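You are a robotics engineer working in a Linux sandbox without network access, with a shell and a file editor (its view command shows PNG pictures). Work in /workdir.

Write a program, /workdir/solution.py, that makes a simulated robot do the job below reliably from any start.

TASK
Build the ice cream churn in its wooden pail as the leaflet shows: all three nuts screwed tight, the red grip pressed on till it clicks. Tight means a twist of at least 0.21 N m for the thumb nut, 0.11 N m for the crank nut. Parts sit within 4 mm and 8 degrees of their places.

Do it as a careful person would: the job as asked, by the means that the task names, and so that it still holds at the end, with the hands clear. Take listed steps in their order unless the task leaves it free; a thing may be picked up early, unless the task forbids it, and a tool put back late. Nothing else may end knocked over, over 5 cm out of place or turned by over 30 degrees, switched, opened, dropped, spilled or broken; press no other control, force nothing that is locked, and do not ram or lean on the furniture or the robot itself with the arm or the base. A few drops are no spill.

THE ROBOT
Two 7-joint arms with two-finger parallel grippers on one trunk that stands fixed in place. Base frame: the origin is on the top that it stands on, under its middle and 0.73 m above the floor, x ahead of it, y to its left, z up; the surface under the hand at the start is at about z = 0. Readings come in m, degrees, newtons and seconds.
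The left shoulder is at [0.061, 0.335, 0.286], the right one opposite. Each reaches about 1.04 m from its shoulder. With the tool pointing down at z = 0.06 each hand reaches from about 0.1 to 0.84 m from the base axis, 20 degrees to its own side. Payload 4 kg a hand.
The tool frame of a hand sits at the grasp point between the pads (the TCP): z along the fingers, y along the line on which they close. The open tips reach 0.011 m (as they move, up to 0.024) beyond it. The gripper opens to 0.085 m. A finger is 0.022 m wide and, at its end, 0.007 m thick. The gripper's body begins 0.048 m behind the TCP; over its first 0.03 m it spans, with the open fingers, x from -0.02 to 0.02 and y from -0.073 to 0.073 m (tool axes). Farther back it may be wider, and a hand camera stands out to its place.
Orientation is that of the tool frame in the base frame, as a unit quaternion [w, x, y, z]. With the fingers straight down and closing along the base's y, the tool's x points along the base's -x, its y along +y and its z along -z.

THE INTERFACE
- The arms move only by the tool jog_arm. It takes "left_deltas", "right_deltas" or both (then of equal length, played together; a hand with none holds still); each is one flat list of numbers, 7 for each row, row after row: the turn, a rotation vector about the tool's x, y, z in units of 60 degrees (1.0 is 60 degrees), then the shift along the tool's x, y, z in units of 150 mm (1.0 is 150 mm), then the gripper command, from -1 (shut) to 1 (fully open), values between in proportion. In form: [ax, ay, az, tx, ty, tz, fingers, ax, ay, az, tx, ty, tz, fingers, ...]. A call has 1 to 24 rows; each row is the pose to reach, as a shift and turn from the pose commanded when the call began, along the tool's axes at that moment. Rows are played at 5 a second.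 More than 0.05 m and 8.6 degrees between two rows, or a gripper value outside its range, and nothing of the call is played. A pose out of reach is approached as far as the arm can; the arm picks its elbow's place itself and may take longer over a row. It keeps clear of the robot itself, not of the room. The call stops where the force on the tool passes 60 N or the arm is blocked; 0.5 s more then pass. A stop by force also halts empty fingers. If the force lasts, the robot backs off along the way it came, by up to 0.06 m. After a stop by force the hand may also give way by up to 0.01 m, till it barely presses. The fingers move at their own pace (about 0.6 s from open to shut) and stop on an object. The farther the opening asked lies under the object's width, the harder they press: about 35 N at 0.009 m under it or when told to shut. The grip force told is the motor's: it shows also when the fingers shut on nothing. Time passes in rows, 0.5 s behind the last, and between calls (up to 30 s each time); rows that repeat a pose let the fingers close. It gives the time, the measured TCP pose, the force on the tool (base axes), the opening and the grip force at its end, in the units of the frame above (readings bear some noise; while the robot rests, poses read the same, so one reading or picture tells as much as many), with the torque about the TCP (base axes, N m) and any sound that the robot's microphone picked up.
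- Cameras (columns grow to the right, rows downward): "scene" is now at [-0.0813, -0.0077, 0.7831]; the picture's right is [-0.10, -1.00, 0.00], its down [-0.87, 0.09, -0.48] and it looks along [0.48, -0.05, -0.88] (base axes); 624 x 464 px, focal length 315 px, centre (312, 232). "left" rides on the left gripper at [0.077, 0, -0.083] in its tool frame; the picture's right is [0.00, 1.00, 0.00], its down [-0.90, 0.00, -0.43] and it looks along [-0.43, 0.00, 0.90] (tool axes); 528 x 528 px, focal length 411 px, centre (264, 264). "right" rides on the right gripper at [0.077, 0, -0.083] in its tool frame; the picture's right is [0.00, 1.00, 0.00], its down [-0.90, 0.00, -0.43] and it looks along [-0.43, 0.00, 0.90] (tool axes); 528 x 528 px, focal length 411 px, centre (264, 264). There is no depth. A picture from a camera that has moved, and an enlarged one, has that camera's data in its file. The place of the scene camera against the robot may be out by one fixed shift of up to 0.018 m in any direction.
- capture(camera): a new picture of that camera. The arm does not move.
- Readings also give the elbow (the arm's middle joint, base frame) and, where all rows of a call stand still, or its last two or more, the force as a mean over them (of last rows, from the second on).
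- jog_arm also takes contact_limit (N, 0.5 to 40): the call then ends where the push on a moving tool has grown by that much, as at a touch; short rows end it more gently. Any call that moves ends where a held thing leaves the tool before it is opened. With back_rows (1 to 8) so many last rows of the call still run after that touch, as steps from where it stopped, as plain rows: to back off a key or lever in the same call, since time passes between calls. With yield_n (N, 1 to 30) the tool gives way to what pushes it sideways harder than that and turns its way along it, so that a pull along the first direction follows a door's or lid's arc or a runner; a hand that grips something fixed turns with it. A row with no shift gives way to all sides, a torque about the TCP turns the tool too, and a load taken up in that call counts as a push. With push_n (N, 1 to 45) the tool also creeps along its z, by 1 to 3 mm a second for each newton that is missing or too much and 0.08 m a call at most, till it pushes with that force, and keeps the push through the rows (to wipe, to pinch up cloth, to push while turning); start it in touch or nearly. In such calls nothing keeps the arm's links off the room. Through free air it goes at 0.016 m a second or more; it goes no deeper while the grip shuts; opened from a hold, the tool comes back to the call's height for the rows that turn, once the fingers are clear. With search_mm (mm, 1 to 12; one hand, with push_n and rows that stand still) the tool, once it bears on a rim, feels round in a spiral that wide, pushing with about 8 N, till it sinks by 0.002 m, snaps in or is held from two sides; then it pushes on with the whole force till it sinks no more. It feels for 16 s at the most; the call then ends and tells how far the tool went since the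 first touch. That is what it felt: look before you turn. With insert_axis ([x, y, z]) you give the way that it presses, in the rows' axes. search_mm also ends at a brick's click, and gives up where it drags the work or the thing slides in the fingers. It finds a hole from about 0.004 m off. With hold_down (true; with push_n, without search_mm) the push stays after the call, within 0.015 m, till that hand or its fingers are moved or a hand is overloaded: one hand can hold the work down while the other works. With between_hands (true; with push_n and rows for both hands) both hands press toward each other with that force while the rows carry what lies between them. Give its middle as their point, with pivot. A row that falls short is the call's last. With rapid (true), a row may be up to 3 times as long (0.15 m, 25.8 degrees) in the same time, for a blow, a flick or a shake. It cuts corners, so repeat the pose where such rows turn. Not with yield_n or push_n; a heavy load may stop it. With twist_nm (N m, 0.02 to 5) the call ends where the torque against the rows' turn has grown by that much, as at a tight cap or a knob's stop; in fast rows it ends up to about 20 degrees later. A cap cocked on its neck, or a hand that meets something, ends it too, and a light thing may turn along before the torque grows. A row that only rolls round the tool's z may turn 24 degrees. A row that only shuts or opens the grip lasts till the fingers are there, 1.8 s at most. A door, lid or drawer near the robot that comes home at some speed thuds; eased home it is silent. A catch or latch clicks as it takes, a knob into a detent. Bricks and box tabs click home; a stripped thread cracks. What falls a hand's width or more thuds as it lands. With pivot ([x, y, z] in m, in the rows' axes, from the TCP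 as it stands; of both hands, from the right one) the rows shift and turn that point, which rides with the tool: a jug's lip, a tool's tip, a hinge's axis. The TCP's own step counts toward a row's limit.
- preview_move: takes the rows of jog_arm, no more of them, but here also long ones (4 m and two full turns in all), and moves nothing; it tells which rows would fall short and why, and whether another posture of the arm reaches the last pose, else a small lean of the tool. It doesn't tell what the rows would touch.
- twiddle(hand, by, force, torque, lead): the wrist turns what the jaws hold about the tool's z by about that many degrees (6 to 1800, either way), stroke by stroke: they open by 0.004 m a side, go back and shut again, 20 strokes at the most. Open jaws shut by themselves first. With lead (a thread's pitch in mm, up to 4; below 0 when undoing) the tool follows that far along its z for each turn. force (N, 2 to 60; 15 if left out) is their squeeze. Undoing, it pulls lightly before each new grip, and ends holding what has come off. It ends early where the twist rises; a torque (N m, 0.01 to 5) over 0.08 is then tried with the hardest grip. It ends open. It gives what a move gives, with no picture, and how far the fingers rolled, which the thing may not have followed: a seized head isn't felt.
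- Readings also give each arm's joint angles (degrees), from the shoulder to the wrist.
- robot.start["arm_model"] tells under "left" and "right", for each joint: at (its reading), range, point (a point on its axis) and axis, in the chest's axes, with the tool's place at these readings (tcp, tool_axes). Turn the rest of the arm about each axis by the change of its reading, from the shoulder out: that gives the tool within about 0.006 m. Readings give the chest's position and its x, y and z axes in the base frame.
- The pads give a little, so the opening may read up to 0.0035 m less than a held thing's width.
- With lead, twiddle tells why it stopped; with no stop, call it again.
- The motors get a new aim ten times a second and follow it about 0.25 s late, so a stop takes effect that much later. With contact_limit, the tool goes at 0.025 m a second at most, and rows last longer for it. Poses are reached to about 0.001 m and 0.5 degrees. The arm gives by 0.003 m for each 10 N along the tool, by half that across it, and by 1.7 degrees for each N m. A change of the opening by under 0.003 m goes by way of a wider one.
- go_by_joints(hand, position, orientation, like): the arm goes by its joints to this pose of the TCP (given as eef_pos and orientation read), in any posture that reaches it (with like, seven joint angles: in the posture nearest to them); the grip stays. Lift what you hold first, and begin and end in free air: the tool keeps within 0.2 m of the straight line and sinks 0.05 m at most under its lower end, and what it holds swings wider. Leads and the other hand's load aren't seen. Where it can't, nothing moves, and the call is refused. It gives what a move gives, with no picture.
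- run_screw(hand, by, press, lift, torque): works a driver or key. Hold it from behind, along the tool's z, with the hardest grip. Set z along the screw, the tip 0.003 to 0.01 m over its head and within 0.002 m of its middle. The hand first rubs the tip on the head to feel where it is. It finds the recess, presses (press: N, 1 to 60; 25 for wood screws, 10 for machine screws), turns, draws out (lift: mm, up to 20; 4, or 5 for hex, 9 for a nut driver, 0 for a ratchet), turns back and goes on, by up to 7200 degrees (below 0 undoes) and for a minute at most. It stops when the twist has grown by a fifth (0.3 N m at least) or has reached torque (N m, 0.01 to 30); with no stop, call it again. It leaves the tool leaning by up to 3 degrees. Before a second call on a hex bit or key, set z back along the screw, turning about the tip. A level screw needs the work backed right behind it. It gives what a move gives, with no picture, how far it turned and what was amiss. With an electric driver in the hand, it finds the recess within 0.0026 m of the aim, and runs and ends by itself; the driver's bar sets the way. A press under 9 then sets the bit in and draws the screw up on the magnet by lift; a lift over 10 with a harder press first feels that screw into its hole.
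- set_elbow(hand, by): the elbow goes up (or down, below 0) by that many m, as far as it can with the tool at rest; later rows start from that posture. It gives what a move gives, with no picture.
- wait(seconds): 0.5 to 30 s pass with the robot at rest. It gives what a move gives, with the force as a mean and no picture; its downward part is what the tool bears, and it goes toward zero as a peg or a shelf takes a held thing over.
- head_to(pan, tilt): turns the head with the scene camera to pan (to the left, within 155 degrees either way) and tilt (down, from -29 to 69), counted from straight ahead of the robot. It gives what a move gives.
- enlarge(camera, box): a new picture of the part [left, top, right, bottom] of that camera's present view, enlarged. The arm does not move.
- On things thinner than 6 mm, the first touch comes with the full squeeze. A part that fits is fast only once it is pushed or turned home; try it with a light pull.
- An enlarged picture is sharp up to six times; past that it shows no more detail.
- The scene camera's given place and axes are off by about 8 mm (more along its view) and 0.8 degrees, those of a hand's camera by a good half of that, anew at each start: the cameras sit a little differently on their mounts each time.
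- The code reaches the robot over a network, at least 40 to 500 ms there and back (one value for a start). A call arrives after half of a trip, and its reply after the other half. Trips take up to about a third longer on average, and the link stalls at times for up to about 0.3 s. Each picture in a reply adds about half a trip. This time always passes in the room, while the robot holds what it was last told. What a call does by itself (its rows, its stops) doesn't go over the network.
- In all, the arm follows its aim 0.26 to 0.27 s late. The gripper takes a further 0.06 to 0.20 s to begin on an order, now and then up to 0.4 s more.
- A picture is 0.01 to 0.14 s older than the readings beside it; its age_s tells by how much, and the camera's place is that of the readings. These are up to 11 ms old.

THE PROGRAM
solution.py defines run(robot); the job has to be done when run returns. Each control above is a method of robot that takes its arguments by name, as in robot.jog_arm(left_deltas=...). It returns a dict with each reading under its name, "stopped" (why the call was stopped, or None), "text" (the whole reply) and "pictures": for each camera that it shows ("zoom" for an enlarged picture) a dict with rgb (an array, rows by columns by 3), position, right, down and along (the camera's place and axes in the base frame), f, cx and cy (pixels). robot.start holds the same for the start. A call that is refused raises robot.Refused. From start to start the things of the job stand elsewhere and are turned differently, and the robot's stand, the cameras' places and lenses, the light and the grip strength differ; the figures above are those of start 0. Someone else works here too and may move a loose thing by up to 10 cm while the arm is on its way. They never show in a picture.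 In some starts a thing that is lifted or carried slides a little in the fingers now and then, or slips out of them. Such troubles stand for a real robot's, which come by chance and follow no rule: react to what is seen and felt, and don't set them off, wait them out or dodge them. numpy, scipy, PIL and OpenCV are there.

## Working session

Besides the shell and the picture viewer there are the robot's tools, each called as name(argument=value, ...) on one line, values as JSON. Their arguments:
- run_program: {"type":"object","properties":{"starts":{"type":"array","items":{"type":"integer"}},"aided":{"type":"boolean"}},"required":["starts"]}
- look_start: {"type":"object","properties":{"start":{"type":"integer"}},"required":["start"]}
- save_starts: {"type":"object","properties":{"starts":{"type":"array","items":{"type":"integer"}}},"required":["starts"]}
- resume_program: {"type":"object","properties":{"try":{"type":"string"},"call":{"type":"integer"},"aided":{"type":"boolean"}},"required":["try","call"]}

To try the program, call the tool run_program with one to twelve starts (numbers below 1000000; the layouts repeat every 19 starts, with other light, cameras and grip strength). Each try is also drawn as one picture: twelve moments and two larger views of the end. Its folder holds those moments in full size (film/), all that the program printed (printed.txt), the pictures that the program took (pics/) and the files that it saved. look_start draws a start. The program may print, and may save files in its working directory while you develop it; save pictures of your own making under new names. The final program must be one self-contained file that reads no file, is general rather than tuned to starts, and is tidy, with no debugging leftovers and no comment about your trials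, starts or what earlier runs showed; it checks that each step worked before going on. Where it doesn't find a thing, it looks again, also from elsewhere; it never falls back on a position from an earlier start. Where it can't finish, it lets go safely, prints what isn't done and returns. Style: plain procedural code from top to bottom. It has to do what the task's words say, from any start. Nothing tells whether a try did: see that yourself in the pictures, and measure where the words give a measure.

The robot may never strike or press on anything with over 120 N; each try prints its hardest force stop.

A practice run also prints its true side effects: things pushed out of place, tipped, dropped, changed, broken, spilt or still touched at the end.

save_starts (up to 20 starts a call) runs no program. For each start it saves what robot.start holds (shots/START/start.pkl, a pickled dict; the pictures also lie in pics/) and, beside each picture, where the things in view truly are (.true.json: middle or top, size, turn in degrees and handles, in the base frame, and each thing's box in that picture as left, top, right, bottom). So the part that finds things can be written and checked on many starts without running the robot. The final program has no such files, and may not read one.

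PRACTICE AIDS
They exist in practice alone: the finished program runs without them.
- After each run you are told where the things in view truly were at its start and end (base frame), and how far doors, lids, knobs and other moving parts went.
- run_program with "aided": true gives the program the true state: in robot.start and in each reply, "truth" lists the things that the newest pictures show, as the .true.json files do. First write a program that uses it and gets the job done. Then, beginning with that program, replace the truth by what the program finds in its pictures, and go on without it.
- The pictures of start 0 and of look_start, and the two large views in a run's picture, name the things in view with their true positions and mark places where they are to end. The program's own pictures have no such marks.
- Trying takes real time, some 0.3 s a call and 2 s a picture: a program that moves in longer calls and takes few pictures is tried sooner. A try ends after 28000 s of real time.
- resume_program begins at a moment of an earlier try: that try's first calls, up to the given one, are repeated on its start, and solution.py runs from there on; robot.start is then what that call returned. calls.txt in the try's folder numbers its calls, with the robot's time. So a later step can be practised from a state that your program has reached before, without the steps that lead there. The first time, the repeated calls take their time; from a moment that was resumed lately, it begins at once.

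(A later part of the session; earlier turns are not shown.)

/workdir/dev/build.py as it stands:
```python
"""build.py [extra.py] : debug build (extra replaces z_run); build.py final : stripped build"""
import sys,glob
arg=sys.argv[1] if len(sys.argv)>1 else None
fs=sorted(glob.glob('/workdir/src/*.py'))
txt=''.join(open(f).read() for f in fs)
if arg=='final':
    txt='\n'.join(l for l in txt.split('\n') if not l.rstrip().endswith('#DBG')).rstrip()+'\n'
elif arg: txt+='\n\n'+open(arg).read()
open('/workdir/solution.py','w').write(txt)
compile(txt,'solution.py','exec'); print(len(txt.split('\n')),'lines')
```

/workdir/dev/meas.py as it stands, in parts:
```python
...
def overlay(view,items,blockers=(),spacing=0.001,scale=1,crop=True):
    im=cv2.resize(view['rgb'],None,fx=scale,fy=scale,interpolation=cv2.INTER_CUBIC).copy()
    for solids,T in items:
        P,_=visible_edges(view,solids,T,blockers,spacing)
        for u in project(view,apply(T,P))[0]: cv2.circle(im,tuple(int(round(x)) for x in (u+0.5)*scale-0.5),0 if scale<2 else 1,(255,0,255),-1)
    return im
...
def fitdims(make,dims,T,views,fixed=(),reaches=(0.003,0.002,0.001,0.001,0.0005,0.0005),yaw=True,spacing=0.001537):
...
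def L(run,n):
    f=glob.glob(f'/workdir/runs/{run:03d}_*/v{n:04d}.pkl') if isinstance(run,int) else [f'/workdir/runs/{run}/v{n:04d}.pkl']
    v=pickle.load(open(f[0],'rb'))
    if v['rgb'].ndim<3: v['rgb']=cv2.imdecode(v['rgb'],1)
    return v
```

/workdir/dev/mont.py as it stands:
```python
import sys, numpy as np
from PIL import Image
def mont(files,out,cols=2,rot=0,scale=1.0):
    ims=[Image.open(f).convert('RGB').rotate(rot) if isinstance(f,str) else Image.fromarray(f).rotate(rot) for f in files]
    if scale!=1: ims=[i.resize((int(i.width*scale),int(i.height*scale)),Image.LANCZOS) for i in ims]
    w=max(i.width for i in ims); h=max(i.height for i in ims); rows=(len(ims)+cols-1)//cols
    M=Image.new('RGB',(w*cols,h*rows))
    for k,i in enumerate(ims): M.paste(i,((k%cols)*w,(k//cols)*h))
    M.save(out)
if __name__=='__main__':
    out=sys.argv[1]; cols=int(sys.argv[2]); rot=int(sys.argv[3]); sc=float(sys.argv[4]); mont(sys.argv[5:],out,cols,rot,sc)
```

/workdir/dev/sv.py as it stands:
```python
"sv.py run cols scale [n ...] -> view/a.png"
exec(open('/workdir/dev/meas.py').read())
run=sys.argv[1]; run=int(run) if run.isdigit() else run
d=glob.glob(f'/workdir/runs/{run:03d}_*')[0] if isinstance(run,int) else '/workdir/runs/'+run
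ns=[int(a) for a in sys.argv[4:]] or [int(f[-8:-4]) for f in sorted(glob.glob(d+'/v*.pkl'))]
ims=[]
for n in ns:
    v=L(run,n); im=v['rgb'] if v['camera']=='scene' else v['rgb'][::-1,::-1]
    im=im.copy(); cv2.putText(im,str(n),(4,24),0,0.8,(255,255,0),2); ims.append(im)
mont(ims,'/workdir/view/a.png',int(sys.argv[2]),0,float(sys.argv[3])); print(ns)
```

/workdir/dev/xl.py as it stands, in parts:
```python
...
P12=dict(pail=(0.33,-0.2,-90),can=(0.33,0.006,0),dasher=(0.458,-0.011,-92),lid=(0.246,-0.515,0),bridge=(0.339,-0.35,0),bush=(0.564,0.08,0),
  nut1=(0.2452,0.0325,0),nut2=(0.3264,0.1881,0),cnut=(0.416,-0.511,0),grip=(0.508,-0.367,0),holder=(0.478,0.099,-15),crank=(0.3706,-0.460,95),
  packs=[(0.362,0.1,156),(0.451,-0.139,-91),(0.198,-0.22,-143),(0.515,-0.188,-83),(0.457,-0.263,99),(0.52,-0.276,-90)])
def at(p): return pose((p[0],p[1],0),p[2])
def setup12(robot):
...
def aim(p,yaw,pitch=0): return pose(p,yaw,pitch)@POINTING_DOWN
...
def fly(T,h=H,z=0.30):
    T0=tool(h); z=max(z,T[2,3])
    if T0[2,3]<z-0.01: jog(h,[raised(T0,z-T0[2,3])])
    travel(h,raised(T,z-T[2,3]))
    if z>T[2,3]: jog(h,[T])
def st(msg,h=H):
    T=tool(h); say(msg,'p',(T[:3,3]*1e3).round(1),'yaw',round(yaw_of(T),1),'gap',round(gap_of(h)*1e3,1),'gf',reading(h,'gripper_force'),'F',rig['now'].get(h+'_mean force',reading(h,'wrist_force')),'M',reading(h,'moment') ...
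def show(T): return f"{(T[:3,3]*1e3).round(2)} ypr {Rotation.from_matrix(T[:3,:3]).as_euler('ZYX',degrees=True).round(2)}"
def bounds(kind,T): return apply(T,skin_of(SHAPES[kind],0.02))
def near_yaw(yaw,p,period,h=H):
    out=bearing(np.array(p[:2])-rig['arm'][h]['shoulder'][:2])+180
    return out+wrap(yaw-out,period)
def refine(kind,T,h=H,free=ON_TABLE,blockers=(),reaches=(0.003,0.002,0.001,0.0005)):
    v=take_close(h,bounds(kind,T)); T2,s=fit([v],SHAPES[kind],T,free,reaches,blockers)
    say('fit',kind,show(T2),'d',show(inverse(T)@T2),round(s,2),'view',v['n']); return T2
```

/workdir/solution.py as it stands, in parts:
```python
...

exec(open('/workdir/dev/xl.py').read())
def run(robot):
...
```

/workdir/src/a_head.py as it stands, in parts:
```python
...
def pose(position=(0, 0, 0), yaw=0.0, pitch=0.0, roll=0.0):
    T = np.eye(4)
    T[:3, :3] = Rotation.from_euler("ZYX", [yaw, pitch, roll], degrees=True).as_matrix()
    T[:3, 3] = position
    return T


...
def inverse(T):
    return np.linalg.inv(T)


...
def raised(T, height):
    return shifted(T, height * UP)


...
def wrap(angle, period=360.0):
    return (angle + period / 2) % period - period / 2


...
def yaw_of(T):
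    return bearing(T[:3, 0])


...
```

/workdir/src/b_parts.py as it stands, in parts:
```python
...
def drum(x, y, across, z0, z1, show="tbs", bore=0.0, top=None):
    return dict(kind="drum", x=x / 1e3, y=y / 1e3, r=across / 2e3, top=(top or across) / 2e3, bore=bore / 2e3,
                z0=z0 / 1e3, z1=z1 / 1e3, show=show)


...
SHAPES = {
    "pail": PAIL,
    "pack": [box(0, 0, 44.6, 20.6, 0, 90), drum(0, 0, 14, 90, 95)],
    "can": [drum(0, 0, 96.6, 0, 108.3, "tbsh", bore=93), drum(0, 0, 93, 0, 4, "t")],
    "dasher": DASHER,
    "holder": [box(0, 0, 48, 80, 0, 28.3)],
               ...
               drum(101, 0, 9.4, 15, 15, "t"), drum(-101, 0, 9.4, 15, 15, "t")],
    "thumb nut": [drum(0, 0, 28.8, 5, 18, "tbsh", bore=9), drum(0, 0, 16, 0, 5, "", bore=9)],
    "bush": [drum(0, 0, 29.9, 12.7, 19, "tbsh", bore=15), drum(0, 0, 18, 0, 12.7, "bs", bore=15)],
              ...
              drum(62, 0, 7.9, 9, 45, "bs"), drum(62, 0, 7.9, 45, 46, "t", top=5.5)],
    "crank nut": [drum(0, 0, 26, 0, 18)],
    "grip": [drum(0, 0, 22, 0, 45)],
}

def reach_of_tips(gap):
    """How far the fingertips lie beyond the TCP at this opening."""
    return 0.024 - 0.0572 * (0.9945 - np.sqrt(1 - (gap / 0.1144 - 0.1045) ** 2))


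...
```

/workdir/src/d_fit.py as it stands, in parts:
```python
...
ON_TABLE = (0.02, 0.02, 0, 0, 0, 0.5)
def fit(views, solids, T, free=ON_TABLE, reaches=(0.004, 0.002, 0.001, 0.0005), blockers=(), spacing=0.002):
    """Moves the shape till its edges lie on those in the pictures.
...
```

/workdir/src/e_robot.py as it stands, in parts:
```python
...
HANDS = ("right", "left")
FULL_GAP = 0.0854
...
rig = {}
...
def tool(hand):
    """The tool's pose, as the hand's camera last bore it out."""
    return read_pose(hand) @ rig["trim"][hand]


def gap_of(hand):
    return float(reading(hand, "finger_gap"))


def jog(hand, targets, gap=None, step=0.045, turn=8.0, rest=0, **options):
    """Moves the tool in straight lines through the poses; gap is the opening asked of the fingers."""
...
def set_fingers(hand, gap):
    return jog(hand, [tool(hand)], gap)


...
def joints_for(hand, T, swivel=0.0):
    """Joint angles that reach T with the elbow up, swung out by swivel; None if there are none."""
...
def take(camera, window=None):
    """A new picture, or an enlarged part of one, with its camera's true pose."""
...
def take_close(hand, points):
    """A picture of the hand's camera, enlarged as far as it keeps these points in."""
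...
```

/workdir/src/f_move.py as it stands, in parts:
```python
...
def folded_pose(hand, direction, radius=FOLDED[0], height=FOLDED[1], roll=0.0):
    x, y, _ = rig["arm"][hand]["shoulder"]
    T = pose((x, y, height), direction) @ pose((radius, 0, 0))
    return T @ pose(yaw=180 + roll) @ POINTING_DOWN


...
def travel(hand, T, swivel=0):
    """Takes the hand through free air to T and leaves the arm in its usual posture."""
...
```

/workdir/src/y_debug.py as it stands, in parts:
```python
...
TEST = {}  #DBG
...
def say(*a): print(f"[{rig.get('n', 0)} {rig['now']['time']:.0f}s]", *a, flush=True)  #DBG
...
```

View /workdir/view/a.png

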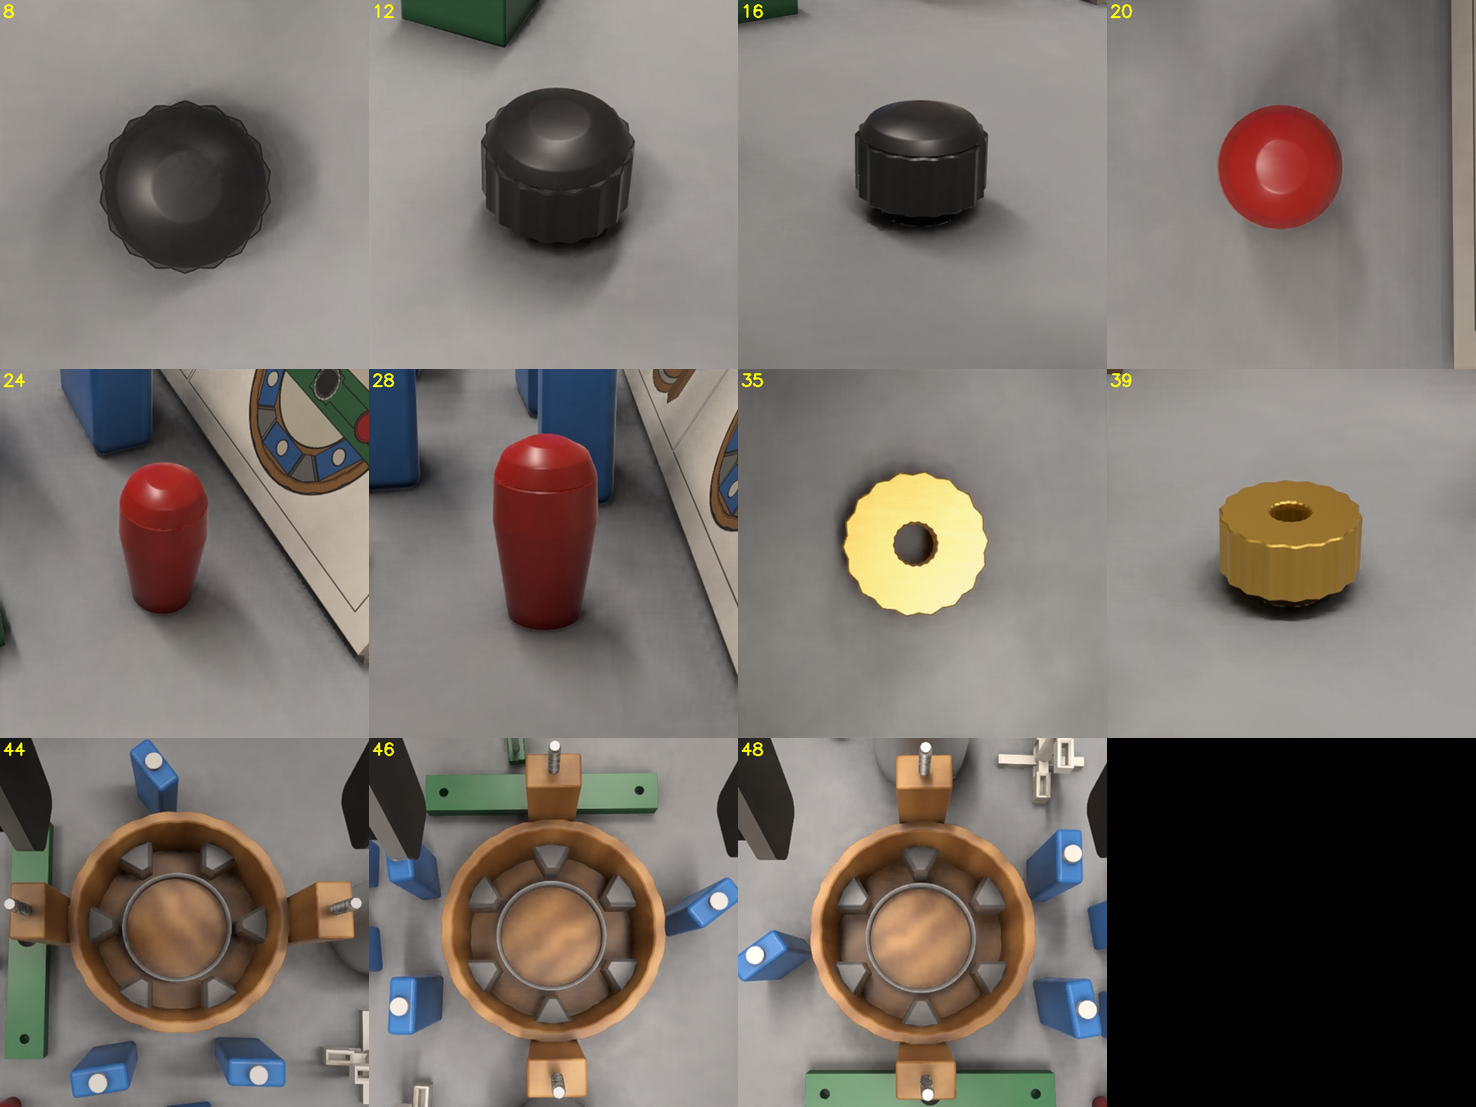

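```bash
cd /workdir && cat > /tmp/a.py <<'E'
exec(open('/workdir/dev/meas.py').read())
vs=[L(10,n) for n in (8,12,16)]
mk=lambda d,z0,z1,z2,dt,dc:[drum(0,0,d,z0,z1,'tbs'),drum(0,0,d-2,z1,z2,'t',top=dt),drum(0,0,dc,0,z0,'bs')]
d,T=fitdims(mk,dict(d=25,z0=4,z1=16,z2=21,dt=10,dc=16),pose((0.416,-0.511,0)),vs,yaw=False)
ims=[overlay(v,[(mk(**d),T)])[::-1,::-1] for v in vs]
vs=[L(10,n) for n in (20,24,28)]
mk=lambda d0,d,z0,z1,z2,dt:[drum(0,0,d0,0,z0,'bs',top=d),drum(0,0,d,z0,z1,'ts'),drum(0,0,d,z1,z2,'t',top=dt)]
d,T=fitdims(mk,dict(d0=17,d=22,z0=27,z1=37,z2=44,dt=9),pose((0.508,-0.367,0)),vs,yaw=False)
ims+=[overlay(v,[(mk(**d),T)])[::-1,::-1] for v in vs]
vs=[L(10,n) for n in (35,39)]
mk=lambda d,z0,z1,b,dc:[drum(0,0,d,z0,z1,'tbsh',bore=b),drum(0,0,dc,0,z0,'b')]
d,T=fitdims(mk,dict(d=29,z0=5,z1=18,b=9,dc=16),pose((0.3264,0.1881,0)),vs,yaw=False)
ims+=[overlay(v,[(mk(**d),T)])[::-1,::-1] for v in vs]
mont([np.ascontiguousarray(i[100:428,100:428]) for i in ims],'view/a.png',4,0,1.1)
E
python3 /tmp/a.py
```

```text
[ 0.4167 -0.5102] -0.0 d=27.37(0.07) z0=3.96(0.12) z1=18.86(0.07) z2=21.10(0.14) dt=11.20(0.15) dc=19.25(0.34) mad 0.201
[ 0.5075 -0.3642] -0.0 d0=17.32(0.14) d=23.98(0.07) z0=23.80(0.61) z1=37.29(0.08) z2=42.15(0.14) dt=10.11(0.15) mad 0.09
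[0.3265 0.1874] 0.0 d=28.95(0.09) z0=5.87(0.11) z1=18.35(0.07) b=8.95(0.15) dc=11.42(0.55) mad 0.172
```

View /workdir/view/a.png

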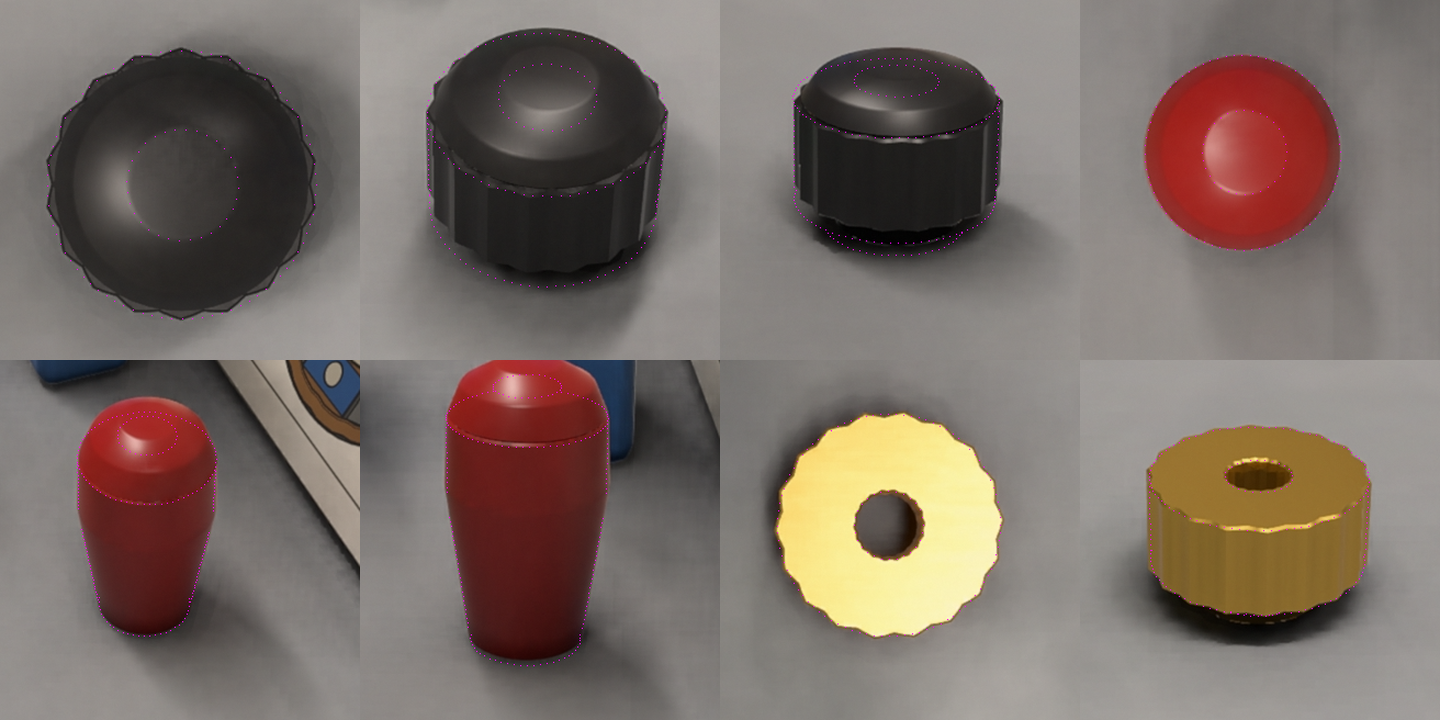

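```bash
cd /workdir && cat > /tmp/a.py <<'E'
exec(open('/workdir/dev/meas.py').read())
vs=[L(10,n) for n in (8,12,16)]
mk=lambda d,z0,z1,z2,dt,dc,dm,zm:[drum(0,0,d,z0,z1,'tbs'),drum(0,0,d-1.5,z1,zm,'t',top=dm),drum(0,0,dm,zm,z2,'t',top=dt),drum(0,0,dc,0,z0,'')]
d,T=fitdims(mk,dict(d=27.3,z0=6.5,z1=19.5,z2=25,dt=11,dc=16,dm=22,zm=23),pose((0.4167,-0.5102,0)),vs,yaw=False,reaches=(0.001,0.001,0.0005,0.0005))
ims=[overlay(v,[(mk(**d),T)])[::-1,::-1] for v in vs]
vs=[L(10,n) for n in (20,24,28)]
mk=lambda d0,d,z0,z1,z2,dt,dm,zm:[drum(0,0,d0,0,z0,'bs',top=d),drum(0,0,d,z0,z1,'ts'),drum(0,0,d,z1,zm,'ts',top=dm),drum(0,0,dm,zm,z2,'t',top=dt)]
d,T=fitdims(mk,dict(d0=17,d=24,z0=25,z1=37.3,z2=46,dt=10,dm=20,zm=43),pose((0.5075,-0.3642,0)),vs,yaw=False,reaches=(0.001,0.001,0.0005,0.0005))
ims+=[overlay(v,[(mk(**d),T)])[::-1,::-1] for v in vs]
mont([np.ascontiguousarray(i[80:428,100:428]) for i in ims],'view/a.png',3,0,1.0)
E
python3 /tmp/a.py
```

```text
[ 0.4166 -0.5102] 0.0 d=27.38(0.07) z0=5.71(0.10) z1=18.84(0.08) z2=23.83(0.12) dt=10.96(0.14) dc=16.00(1.34) dm=21.91(0.11) zm=21.62(0.07) mad 0.159
[ 0.5075 -0.3642] -0.0 d0=17.31(0.14) d=23.98(0.07) z0=23.79(0.61) z1=37.29(0.08) z2=45.74(0.09) dt=10.00(0.15) dm=19.94(0.09) zm=42.64(0.07) mad 0.088
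```

View /workdir/view/a.png

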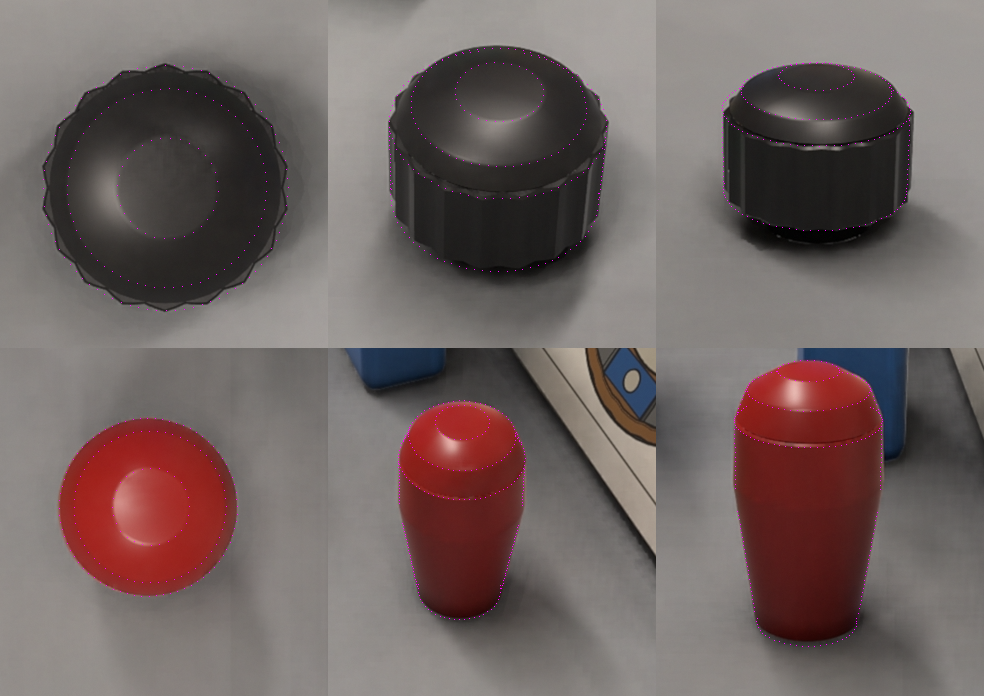

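```bash
cd /workdir && python3 - <<'E'
s=open('src/b_parts.py').read()
s=s.replace('''"thumb nut": [drum(0, 0, 28.8, 5, 18, "tbsh", bore=9), drum(0, 0, 16, 0, 5, "", bore=9)],''','''"thumb nut": [drum(0, 0, 28.9, 5.8, 18.2, "tbsh", bore=9), drum(0, 0, 16, 0, 5.8, "", bore=9)],''')
s=s.replace('''    "crank nut": [drum(0, 0, 26, 0, 18)],
    "grip": [drum(0, 0, 22, 0, 45)],
''','''    "crank nut": [drum(0, 0, 27.4, 5.8, 18.8), drum(0, 0, 26, 18.8, 21.8, "t", top=22),
                  drum(0, 0, 22, 21.8, 24, "", top=11), drum(0, 0, 16, 0, 5.8, "")],
    "grip": [drum(0, 0, 17.3, 0, 24, "bs", top=24), drum(0, 0, 24, 24, 37.3, "ts"),
             drum(0, 0, 24, 37.3, 42.7, "ts", top=20), drum(0, 0, 20, 42.7, 45.8, "", top=10)],
''')
open('src/b_parts.py','w').write(s)
E
cat >> dev/xl.py <<'E'
PAILT=pose((0.32954,-0.19955,0),-89.96)
P12.update(cnut=(0.4166,-0.5102,0),grip=(0.5075,-0.3642,0),nut2=(0.3265,0.1874,0))
def grasp(x,y,tip,width,yaw=0,pitch=0): return aim((x/1e3,y/1e3,tip/1e3),yaw,pitch)@pose((0,0,-reach_of_tips(width/1e3)))
def best(Ts,h=H):
    return min(Ts,key=lambda T:999 if joints_for(h,T) is None else abs(joints_for(h,T)[6]))
IN_HAND=(0.002,0.002,0.002,0.02,0.02,0.02)
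def pick(kind,T,G,width,opening=24,h=H,lift=0.24,look=0.09,squeeze=0.012,free=ON_TABLE):
    rig['gap'][h]=min(FULL_GAP,(width+opening)/1e3)
    fly(raised(T@G,look),h); jog(h,[tool(h)])
    T=refine(kind,T,h,free)
    jog(h,[raised(T@G,0.03)]); jog(h,[T@G],contact_limit=6); st('at grasp',h)
    set_fingers(h,max(0,width/1e3-squeeze)); st('closed',h)
    held=inverse(tool(h))@T
    jog(h,[raised(tool(h),0.02)],step=0.01); jog(h,[raised(tool(h),max(lift-T[2,3]-0.02,0.01))],rest=2); st('lifted',h)
    v=take_close(h,bounds(kind,tool(h)@held)); T2,s=fit([v],SHAPES[kind],v['tool']@held,IN_HAND,(0.002,0.001,0.0005))
    say('in hand',show(inverse(v['tool']@held)@T2),round(s,2),'view',v['n'])
    return held
def put(kind,goal,held,clear,over=0.003,h=H,limit=6,slow=0.03,z=0.36):
    T=goal@inverse(held)
    fly(raised(T,clear),h,z); v=take(h); say('view',v['n'])
    jog(h,[raised(T,clear)],rest=2); st('above',h)
    if slow<clear: jog(h,[raised(T,slow)],step=0.01,contact_limit=limit)
    r=jog(h,[raised(T,-over)],step=0.002,contact_limit=limit); st('down',h); say('part at',show(inverse(goal)@tool(h)@held))
def let_go(h=H,by=0.008,up=0.08):
    set_fingers(h,gap_of(h)+by); st('open',h); jog(h,[raised(tool(h),0.02)],step=0.01,contact_limit=8); jog(h,[raised(tool(h),up)]); v=take(h); say('view',v['n'])
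E
cat > dev/x2.py <<'E'
exec(open('/workdir/dev/xl.py').read())
def run(robot):
    setup12(robot); TEST['jpg']=0
    for hand in HANDS:
        T=tool(hand); jog(hand,[raised(T,max(0,0.40-T[2,3]))])
    travel('left',folded_pose('left',20))
    for k,(i,a) in enumerate(zip((1,4,2,0,3,5),(30,90,150,210,270,330))):
        T=at(P12['packs'][i]); tip=81.5 if k<2 else 73
        T=min((T,T@pose(yaw=180)),key=lambda T:abs(wrap(yaw_of(T)-(0 if i>2 else near_yaw(180,T[:3,3],360)))) if i>2 else abs(joints_for(H,T@grasp(0,0,tip,22))[6]))
        held=pick('pack',T,grasp(0,0,tip,22),22,lift=0.22)
        goals=[PAILT@pose(yaw=a)@pose((0.0648,0,0.012 if k<2 else 0.0215),yaw=y) for y in (90,-90)]
        goal=min(goals,key=lambda g:abs(joints_for(H,g@inverse(held))[6]))
        put('pack',goal,held,0.095,over=0.002 if k<2 else 0); let_go()
    say('PACKS DONE')
    T=at(P12['can']); G=grasp(0,47.4,94,2,yaw=180)
    held=pick('can',T@pose(yaw=0),G,2,opening=16,lift=0.20)
    goals=[PAILT@pose((0,0,0.012),yaw=a-90) for a in (60,120,240,300)]
    goal=min(goals,key=lambda g:abs(joints_for(H,g@inverse(held))[6]))
    put('can',goal,held,0.11); let_go()
    say('CAN DONE')
    T=at(P12['dasher']); T=T@pose(yaw=90*0)
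    held=pick('dasher',T,grasp(0,0,135,14,yaw=90),14,lift=0.20,look=0.08)
    goals=[PAILT@pose((0,0,0.016),yaw=a) for a in (0,180)]
    goal=min(goals,key=lambda g:abs(joints_for(H,g@inverse(held))[6]))
    put('dasher',goal,held,0.12,z=0.38); let_go()
    say('DASHER DONE')
E
python3 dev/build.py dev/x2.py
```

```text
780 lines
```

run_program(starts=[12])

```text
start 12: the program ran to its end; ended at 299 s after 181 calls; force stops 0; side effects: none; picture: runs/011_start12/film.png
truly, at the start (base frame, m): churn pail middle [0.33, -0.2, 0.089], turned -90.0 degrees; freezer pack middle [0.362, 0.1, 0.048], turned 156.0 degrees; freezer pack middle [0.451, -0.139, 0.048], turned -91.0 degrees; freezer pack middle [0.198, -0.22, 0.048], turned -143.0 degrees; freezer pack middle [0.515, -0.188, 0.048], turned -83.0 degrees; freezer pack middle [0.457, -0.263, 0.048], turned 99.0 degrees; freezer pack middle [0.52, -0.276, 0.048], turned -90.0 degrees; scraper slat middle [0.483, 0.118, 0.054], turned -15.0 degrees; scraper slat middle [0.473, 0.08, 0.054], turned -15.0 degrees; churn can middle [0.33, 0.006, 0.054], turned 94.0 degrees; churn dasher middle [0.458, -0.011, 0.093], turned -92.0 degrees; can lid middle [0.246, -0.515, 0.014], turned -95.0 degrees; churn bridge middle [0.339, -0.35, 0.008], turned 0.0 degrees; bearing bush middle [0.564, 0.08, 0.01], turned 38.0 degrees; churn crank middle [0.368, -0.43, 0.023], turned 95.0 degrees; thumb nut middle [0.245, 0.032, 0.009], turned 97.0 degrees
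truly, at the end (base frame, m): churn pail middle [0.33, -0.2, 0.089], turned -90.0 degrees; freezer pack middle [0.298, -0.144, 0.06], turned -149.0 degrees; freezer pack middle [0.362, -0.257, 0.06], turned -150.0 degrees; freezer pack middle [0.198, -0.22, 0.048], turned -143.0 degrees; freezer pack middle [0.265, -0.199, 0.06], turned -89.0 degrees; freezer pack middle [0.396, -0.199, 0.06], turned 90.0 degrees; freezer pack middle [0.298, -0.256, 0.06], turned 149.0 degrees; scraper slat middle [0.483, 0.118, 0.054], turned -15.0 degrees; scraper slat middle [0.473, 0.08, 0.054], turned -15.0 degrees; churn can middle [0.329, -0.2, 0.066], turned 169.0 degrees; churn dasher middle [0.33, -0.199, 0.109], turned 90.0 degrees; can lid middle [0.246, -0.515, 0.014], turned -95.0 degrees; churn bridge middle [0.339, -0.35, 0.008], turned 0.0 degrees; bearing bush middle [0.564, 0.08, 0.01], turned 38.0 degrees; churn crank middle [0.368, -0.43, 0.023], turned 95.0 degrees; thumb nut middle [0.245, 0.032, 0.009], turned 97.0 degrees
14.8 gap 3.8 gf 27.4 F [0.57, 0.11, -0.07] M [-0.03  0.    0.04]
[146 237s] lifted p [340.9  53.4 317.9] yaw -15.0 gap 3.8 gf 27.3 F [-0.14, -0.26, -1.56] M [ 0.12 -0.02 -0.03]
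[147 237s] in hand [1.29 3.38 1.95] ypr [ 0.01 -0.16  1.17] 0.84 view 147
[149 242s] leg right [ 47.  23. -11.  69.   5.  89. -72.] [ 34.  -5.  -0. 102.  -0.  83.  26.] [ 22.  -5. -10. 101.  -1.  84.  28.]
[151 243s] view 151
[152 245s] above p [ 288.5 -176.1  241.3] yaw 60.0 gap 3.8 gf 27.7 F [-0.2, -0.36, -2.78] M [0.05 0.11 0.01]
[154 253s]    < jog_arm {'contact_limit': 6} stopped in row 17 (right hand): the force on the tool changed by as much as was asked; the commanded pose now lies on the row's line, as far along as the tool got
[154 253s] down p [ 287.8 -176.4  131.4] yaw 60.1 gap 3.8 gf 27.2 F [ 1.5 -2.  -2.6] M [ 0.02 -0.03  0.01]
[154 253s] part at [-0.79 -0.44  1.1 ] ypr [ 0.05  0.21 -0.22]
[155 254s] open p [ 287.9 -176.3  131.4] yaw 60.1 gap 12.2 gf 0.1 F [0.05, -0.15, -0.42] M [ 0.01  0.03 -0.02]
[158 257s] view 158
[158 257s] CAN DONE
[160 263s] leg right [ 21.  -3. -12. 111.  -1.  72.  28.] [ 39.  28.  -0.  70.   0.  81. 139.] [ 23.  31. -28.  70.  14.  82. 129.]
[164 267s] fit dasher [458.09 -10.92   0.  ] ypr [-92.43   0.     0.  ] d [-0.09  0.08  0.  ] ypr [-0.43  0.    0.  ] 0.88 view 164
[166 271s] at grasp p [458.3 -12.2 159.3] yaw 177.8 gap 37.8 gf 0.1 F [-0.7  0.1 -0.1] M [ 0.03  0.03 -0.03]
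[167 272s] closed p [458.3 -12.2 159.3] yaw 177.8 gap 13.7 gf 30.2 F [-0.06, -0.07, 0.06] M [-0.01 -0.02  0.01]
[169 276s] lifted p [459.9 -12.2 359.1] yaw 177.8 gap 13.7 gf 30.9 F [-0.17, -0.1, 0.26] M [-0.03 -0.03 -0.01]
[170 276s] in hand [0.54 0.07 0.04] ypr [ 0.1   0.4  -0.07] 0.89 view 170
[172 283s] leg right [ 37.  28.  -2.  56.   1.  96. 139.] [ 26.  -2.  -0.  95.   0.  87. -26.] [ 44.  -3.  18.  95.   1.  87. -27.]
[174 284s] view 174
[175 286s] above p [ 329.8 -198.5  295.1] yaw 0.3 gap 13.7 gf 30.8 F [0.28, 0.3, -0.66] M [-0.03 -0.02  0.01]
[177 294s]    < jog_arm {'contact_limit': 6} stopped in row 17 (right hand): the force on the tool changed by as much as was asked; the commanded pose now lies on the row's line, as far along as the tool got
[177 294s] down p [ 329.5 -198.6  175.7] yaw 0.3 gap 13.7 gf 30.7 F [0.2 0.  0.4] M [ 0.03  0.   -0.02]
[177 294s] part at [-0.21 -0.16  0.34] ypr [ 0.03 -0.03  0.03]
[178 296s] open p [ 328.5 -198.   175.9] yaw 0.3 gap 21.7 gf 0.0 F [-0.02, 0.05, 0.18] M [-0.01  0.06 -0.01]
[181 298s] view 181
[181 298s] DASHER DONE
```

```bash
cd /workdir && grep -v ' leg ' runs/011_start12/printed.txt | head -90 | cut -c1-170
```

```text
[9 18s] fit pack [ 450.47 -138.66    0.  ] ypr [-92.7   0.    0. ] d [-0.33 -0.54  0.  ] ypr [-1.7  0.   0. ] 0.87 view 9
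[11 22s] at grasp p [ 450.  -139.3  105.6] yaw 87.4 gap 46.2 gf 0.1 F [ 0.3 -1.2  0.6] M [0.02 0.   0.03]
[12 23s] closed p [ 450.2 -139.2  105.7] yaw 87.4 gap 22.0 gf 30.9 F [0.17, -0.09, 0.11] M [-0.03  0.    0.  ]
[14 27s] lifted p [ 450.8 -138.1  326. ] yaw 87.4 gap 22.0 gf 30.7 F [-0.36, -0.01, 0.01] M [ 0.02 -0.03  0.03]
[15 27s] in hand [-0.01  0.06  1.5 ] ypr [-0.14 -0.02  0.17] 0.92 view 15
[19 32s] view 19
[20 34s] above p [ 361.7 -254.7  212.5] yaw 30.0 gap 22.0 gf 31.1 F [0.06, -0.12, -0.81] M [0.01 0.   0.02]
[22 42s] down p [ 360.9 -256.2  117.5] yaw 30.5 gap 22.0 gf 30.3 F [-0.4 -0.7  1.7] M [ 0.01 -0.02  0.02]
[22 42s] part at [ 0.91  0.24 -0.21] ypr [ 0.32 -0.13  0.05]
[23 44s] open p [ 360.9 -256.2  117.5] yaw 30.5 gap 30.3 gf 0.1 F [-0.08, 0.12, 0.27] M [ 0.    0.   -0.02]
[26 47s] view 26
[31 53s] fit pack [ 456.27 -262.54    0.  ] ypr [-82.58   0.     0.  ] d [-0.57 -0.65  0.  ] ypr [-1.58  0.    0.  ] 0.87 view 31
[33 57s] at grasp p [ 456.4 -262.4  105.7] yaw 97.4 gap 46.7 gf 0.0 F [-0.4  0.3  0. ] M [ 0.   -0.01 -0.03]
[34 58s] closed p [ 456.4 -262.5  105.9] yaw 97.4 gap 21.9 gf 30.6 F [0.3, -0.09, -0.03] M [0. 0. 0.]
[36 62s] lifted p [ 455.5 -264.2  327.1] yaw 97.4 gap 21.9 gf 30.6 F [-0.16, 0.02, 0.18] M [-0.02 -0.02  0.  ]
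[37 62s] in hand [0.45 0.06 1.37] ypr [-0.33 -0.11 -0.09] 0.89 view 37
[41 66s] view 41
[42 68s] above p [ 394.2 -199.8  212.9] yaw 90.4 gap 21.9 gf 31.1 F [-0.2, -0.08, -0.74] M [ 0.03 -0.01 -0.03]
[44 76s]    < jog_arm {'contact_limit': 6} stopped in row 16 (right hand): the force on the tool changed by as much as was asked; the commanded pose now lies on the row's
[44 76s] down p [ 395.  -199.4  117.8] yaw 89.9 gap 21.9 gf 31.0 F [-0.1 -0.4  0.5] M [0.   0.   0.01]
[44 76s] part at [-0.62  0.23 -0.07] ypr [-0.13  0.27 -0.16]
[45 77s] open p [ 395.  -199.4  117.8] yaw 89.9 gap 30.3 gf 0.0 F [-0.21, -0.1, -0.16] M [-0.01 -0.03  0.04]
[48 80s] view 48
[53 86s] fit pack [ 197.17 -219.45    0.  ] ypr [-144.97    0.      0.  ] d [ 0.33 -0.94  0.  ] ypr [-1.97  0.    0.  ] 0.87 view 53
[55 92s]    < jog_arm {'contact_limit': 6} right hand out of reach, approached as far as the arm can: row 1 (row 1: joint 4 at its end (1 is at the shoulder); short by 0.
[55 92s] at grasp p [ 198.8 -218.2  128.3] yaw 35.1 gap 46.6 gf 0.0 F [ 0.4  0.3 -0.1] M [-0.02 -0.02  0.04]
[56 93s] closed p [ 198.9 -218.2  128.3] yaw 35.1 gap 10.3 gf 0.1 F [0.04, -0.22, -0.3] M [ 0.04  0.03 -0.03]
[58 97s] lifted p [ 200.2 -217.8  349. ] yaw 35.1 gap 10.3 gf 0.1 F [-0.69, 0.26, 1.49] M [0.   0.   0.01]
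[59 97s] in hand [ 0.26 -0.68  0.39] ypr [-0.34  0.12  0.55] 0.16 view 59
[63 106s] view 63
[64 108s] above p [ 363.4 -143.5  244.6] yaw -29.8 gap 10.3 gf 0.1 F [0.12, 0.13, -0.08] M [ 0.   -0.01  0.  ]
[66 115s] down p [ 363.6 -144.8  149.9] yaw -29.8 gap 10.3 gf 0.0 F [ 0.  -0.2 -0.1] M [-0.02  0.01  0.03]
[66 115s] part at [-0.05  1.36  0.12] ypr [ 0.05 -0.03  0.4 ]
[67 116s] open p [ 363.5 -144.7  149.9] yaw -29.8 gap 18.4 gf 0.1 F [-0.14, 0.13, 0.04] M [-0.03 -0.01  0.02]
[70 119s] view 70
[75 125s] fit pack [361.09 100.99   0.  ] ypr [153.88   0.     0.  ] d [ 1.23 -0.54  0.  ] ypr [-2.12  0.    0.  ] 0.87 view 75
[77 129s] at grasp p [360.8 100.6  96.9] yaw -26.3 gap 45.7 gf 0.1 F [ 0.1  0.3 -0.1] M [-0.02 -0.01 -0.02]
[78 130s] closed p [360.8 100.7  97.1] yaw -26.3 gap 21.8 gf 31.3 F [-0.03, 0.09, 0.03] M [-0.01 -0.04  0.02]
[80 134s] lifted p [359.5 100.8 316.8] yaw -26.2 gap 21.8 gf 30.4 F [-0.37, -0.03, -0.09] M [-0.03 -0.03  0.02]
[81 134s] in hand [0.27 0.48 1.35] ypr [-0.58 -0.3   0.02] 0.89 view 81
[85 140s] view 85
[86 141s] above p [ 296.9 -143.9  213.1] yaw 29.8 gap 21.8 gf 30.6 F [-0.12, 0.25, -0.93] M [0.   0.05 0.01]
[88 149s] down p [ 297.6 -143.8  118.4] yaw 29.8 gap 21.8 gf 31.0 F [-0.2 -0.3 -1.4] M [0.   0.01 0.  ]
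[88 149s] part at [-0.02  0.12 -0.18] ypr [-0.03 -0.2  -0.04]
[89 150s] open p [ 297.6 -143.8  118.5] yaw 29.8 gap 30.0 gf 0.1 F [-0.11, 0.23, -0.09] M [-0.02  0.01 -0.01]
[92 153s] view 92
[97 160s] fit pack [ 514.64 -188.05    0.  ] ypr [-84.84   0.     0.  ] d [ 0.   -0.37  0.  ] ypr [-1.84  0.    0.  ] 0.89 view 97
[99 163s] at grasp p [ 515.3 -189.    97. ] yaw 95.2 gap 46.2 gf 0.0 F [0.3 0.1 0. ] M [0.   0.02 0.01]
[100 165s] closed p [ 515.3 -189.    97.5] yaw 95.1 gap 22.2 gf 30.4 F [0.0, -0.05, 0.39] M [ 0.    0.02 -0.01]
[102 168s] lifted p [ 516.2 -188.2  316.5] yaw 95.2 gap 22.2 gf 30.7 F [-0.45, -0.25, -0.57] M [ 0.04 -0.03  0.02]
[103 168s] in hand [ 0.48  0.61 -0.99] ypr [-0.36  0.25  0.24] 0.94 view 103
[107 174s] view 107
[108 176s] above p [ 266.2 -200.7  215. ] yaw 89.9 gap 22.2 gf 31.1 F [-0.07, 0.2, -1.0] M [-0.04 -0.02  0.01]
[110 183s] down p [ 265.1 -200.   118.4] yaw 89.9 gap 22.2 gf 30.7 F [ 0.4 -0.8 -0.2] M [-0.03 -0.01 -0.02]
[110 183s] part at [-0.41 -0.1  -0.57] ypr [-0.07 -0.07  0.05]
[111 184s] open p [ 265.4 -199.8  118.6] yaw 89.9 gap 29.9 gf 0.2 F [-0.23, 0.14, -0.38] M [-0.05  0.   -0.02]
[114 187s] view 114
[119 193s] fit pack [ 519.25 -275.64    0.  ] ypr [-91.67   0.     0.  ] d [-0.36 -0.75  0.  ] ypr [-1.67  0.    0.  ] 0.89 view 119
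[121 197s] at grasp p [ 519.1 -276.    97.4] yaw 88.5 gap 45.9 gf 0.1 F [ 0.  -0.3 -1.1] M [-0.03  0.   -0.02]
[122 198s] closed p [ 519.  -276.1   97.4] yaw 88.5 gap 22.2 gf 30.8 F [0.09, 0.13, 0.06] M [-0.01 -0.05 -0.02]
[124 202s] lifted p [ 518.6 -275.3  317.4] yaw 88.5 gap 22.2 gf 30.9 F [-0.66, -0.38, 0.09] M [ 0.   -0.04 -0.01]
[125 202s] in hand [ 0.21 -0.36  0.6 ] ypr [-0.12 -0.35 -0.07] 0.93 view 125
[129 209s] view 129
[130 211s] above p [ 296.9 -254.8  213.9] yaw -29.7 gap 22.2 gf 30.8 F [0.0, 0.18, -1.12] M [ 0.01 -0.01  0.02]
[132 218s] down p [ 297.2 -255.3  118.6] yaw -29.6 gap 22.2 gf 31.2 F [ 0.7  0.6 -1.1] M [ 0.01  0.   -0.01]
[132 218s] part at [-0.12 -0.03 -0.34] ypr [ 0.15 -0.1   0.05]
[133 219s] open p [ 297.2 -255.3  118.6] yaw -30.1 gap 30.3 gf 0.1 F [0.1, 0.2, -0.07] M [-0.01 -0.02 -0.02]
[136 222s] view 136
[136 222s] PACKS DONE
[141 229s] fit can [329.52   6.05   0.  ] ypr [-14.85   0.     0.  ] d [-0.48  0.05  0.  ] ypr [-14.85   0.     0.  ] 0.77 view 141
[143 232s] at grasp p [341.3  52.3 118.7] yaw -14.9 gap 17.6 gf 0.0 F [-0.8  0.  -0.2] M [ 0.01  0.04 -0.01]
[144 234s] closed p [341.4  52.3 118.5] yaw -14.8 gap 3.8 gf 27.4 F [0.57, 0.11, -0.07] M [-0.03  0.    0.04]
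[146 237s] lifted p [340.9  53.4 317.9] yaw -15.0 gap 3.8 gf 27.3 F [-0.14, -0.26, -1.56] M [ 0.12 -0.02 -0.03]
[147 237s] in hand [1.29 3.38 1.95] ypr [ 0.01 -0.16  1.17] 0.84 view 147
[151 243s] view 151
[152 245s] above p [ 288.5 -176.1  241.3] yaw 60.0 gap 3.8 gf 27.7 F [-0.2, -0.36, -2.78] M [0.05 0.11 0.01]
[154 253s]    < jog_arm {'contact_limit': 6} stopped in row 17 (right hand): the force on the tool changed by as much as was asked; the commanded pose now lies on the row
[154 253s] down p [ 287.8 -176.4  131.4] yaw 60.1 gap 3.8 gf 27.2 F [ 1.5 -2.  -2.6] M [ 0.02 -0.03  0.01]
[154 253s] part at [-0.79 -0.44  1.1 ] ypr [ 0.05  0.21 -0.22]
[155 254s] open p [ 287.9 -176.3  131.4] yaw 60.1 gap 12.2 gf 0.1 F [0.05, -0.15, -0.42] M [ 0.01  0.03 -0.02]
[158 257s] view 158
[158 257s] CAN DONE
[164 267s] fit dasher [458.09 -10.92   0.  ] ypr [-92.43   0.     0.  ] d [-0.09  0.08  0.  ] ypr [-0.43  0.    0.  ] 0.88 view 164
[166 271s] at grasp p [458.3 -12.2 159.3] yaw 177.8 gap 37.8 gf 0.1 F [-0.7  0.1 -0.1] M [ 0.03  0.03 -0.03]
[167 272s] closed p [458.3 -12.2 159.3] yaw 177.8 gap 13.7 gf 30.2 F [-0.06, -0.07, 0.06] M [-0.01 -0.02  0.01]
[169 276s] lifted p [459.9 -12.2 359.1] yaw 177.8 gap 13.7 gf 30.9 F [-0.17, -0.1, 0.26] M [-0.03 -0.03 -0.01]
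[170 276s] in hand [0.54 0.07 0.04] ypr [ 0.1   0.4  -0.07] 0.89 view 170
[174 284s] view 174
[175 286s] above p [ 329.8 -198.5  295.1] yaw 0.3 gap 13.7 gf 30.8 F [0.28, 0.3, -0.66] M [-0.03 -0.02  0.01]
[177 294s]    < jog_arm {'contact_limit': 6} stopped in row 17 (right hand): the force on the tool changed by as much as was asked; the commanded pose now lies on the row
```

```bash
cd /workdir && python3 dev/sv.py 11 4 0.7 9 15 41 136 141 147 151 158 164 170 174 181
```

```text
[9, 15, 41, 136, 141, 147, 151, 158, 164, 170, 174, 181]
```

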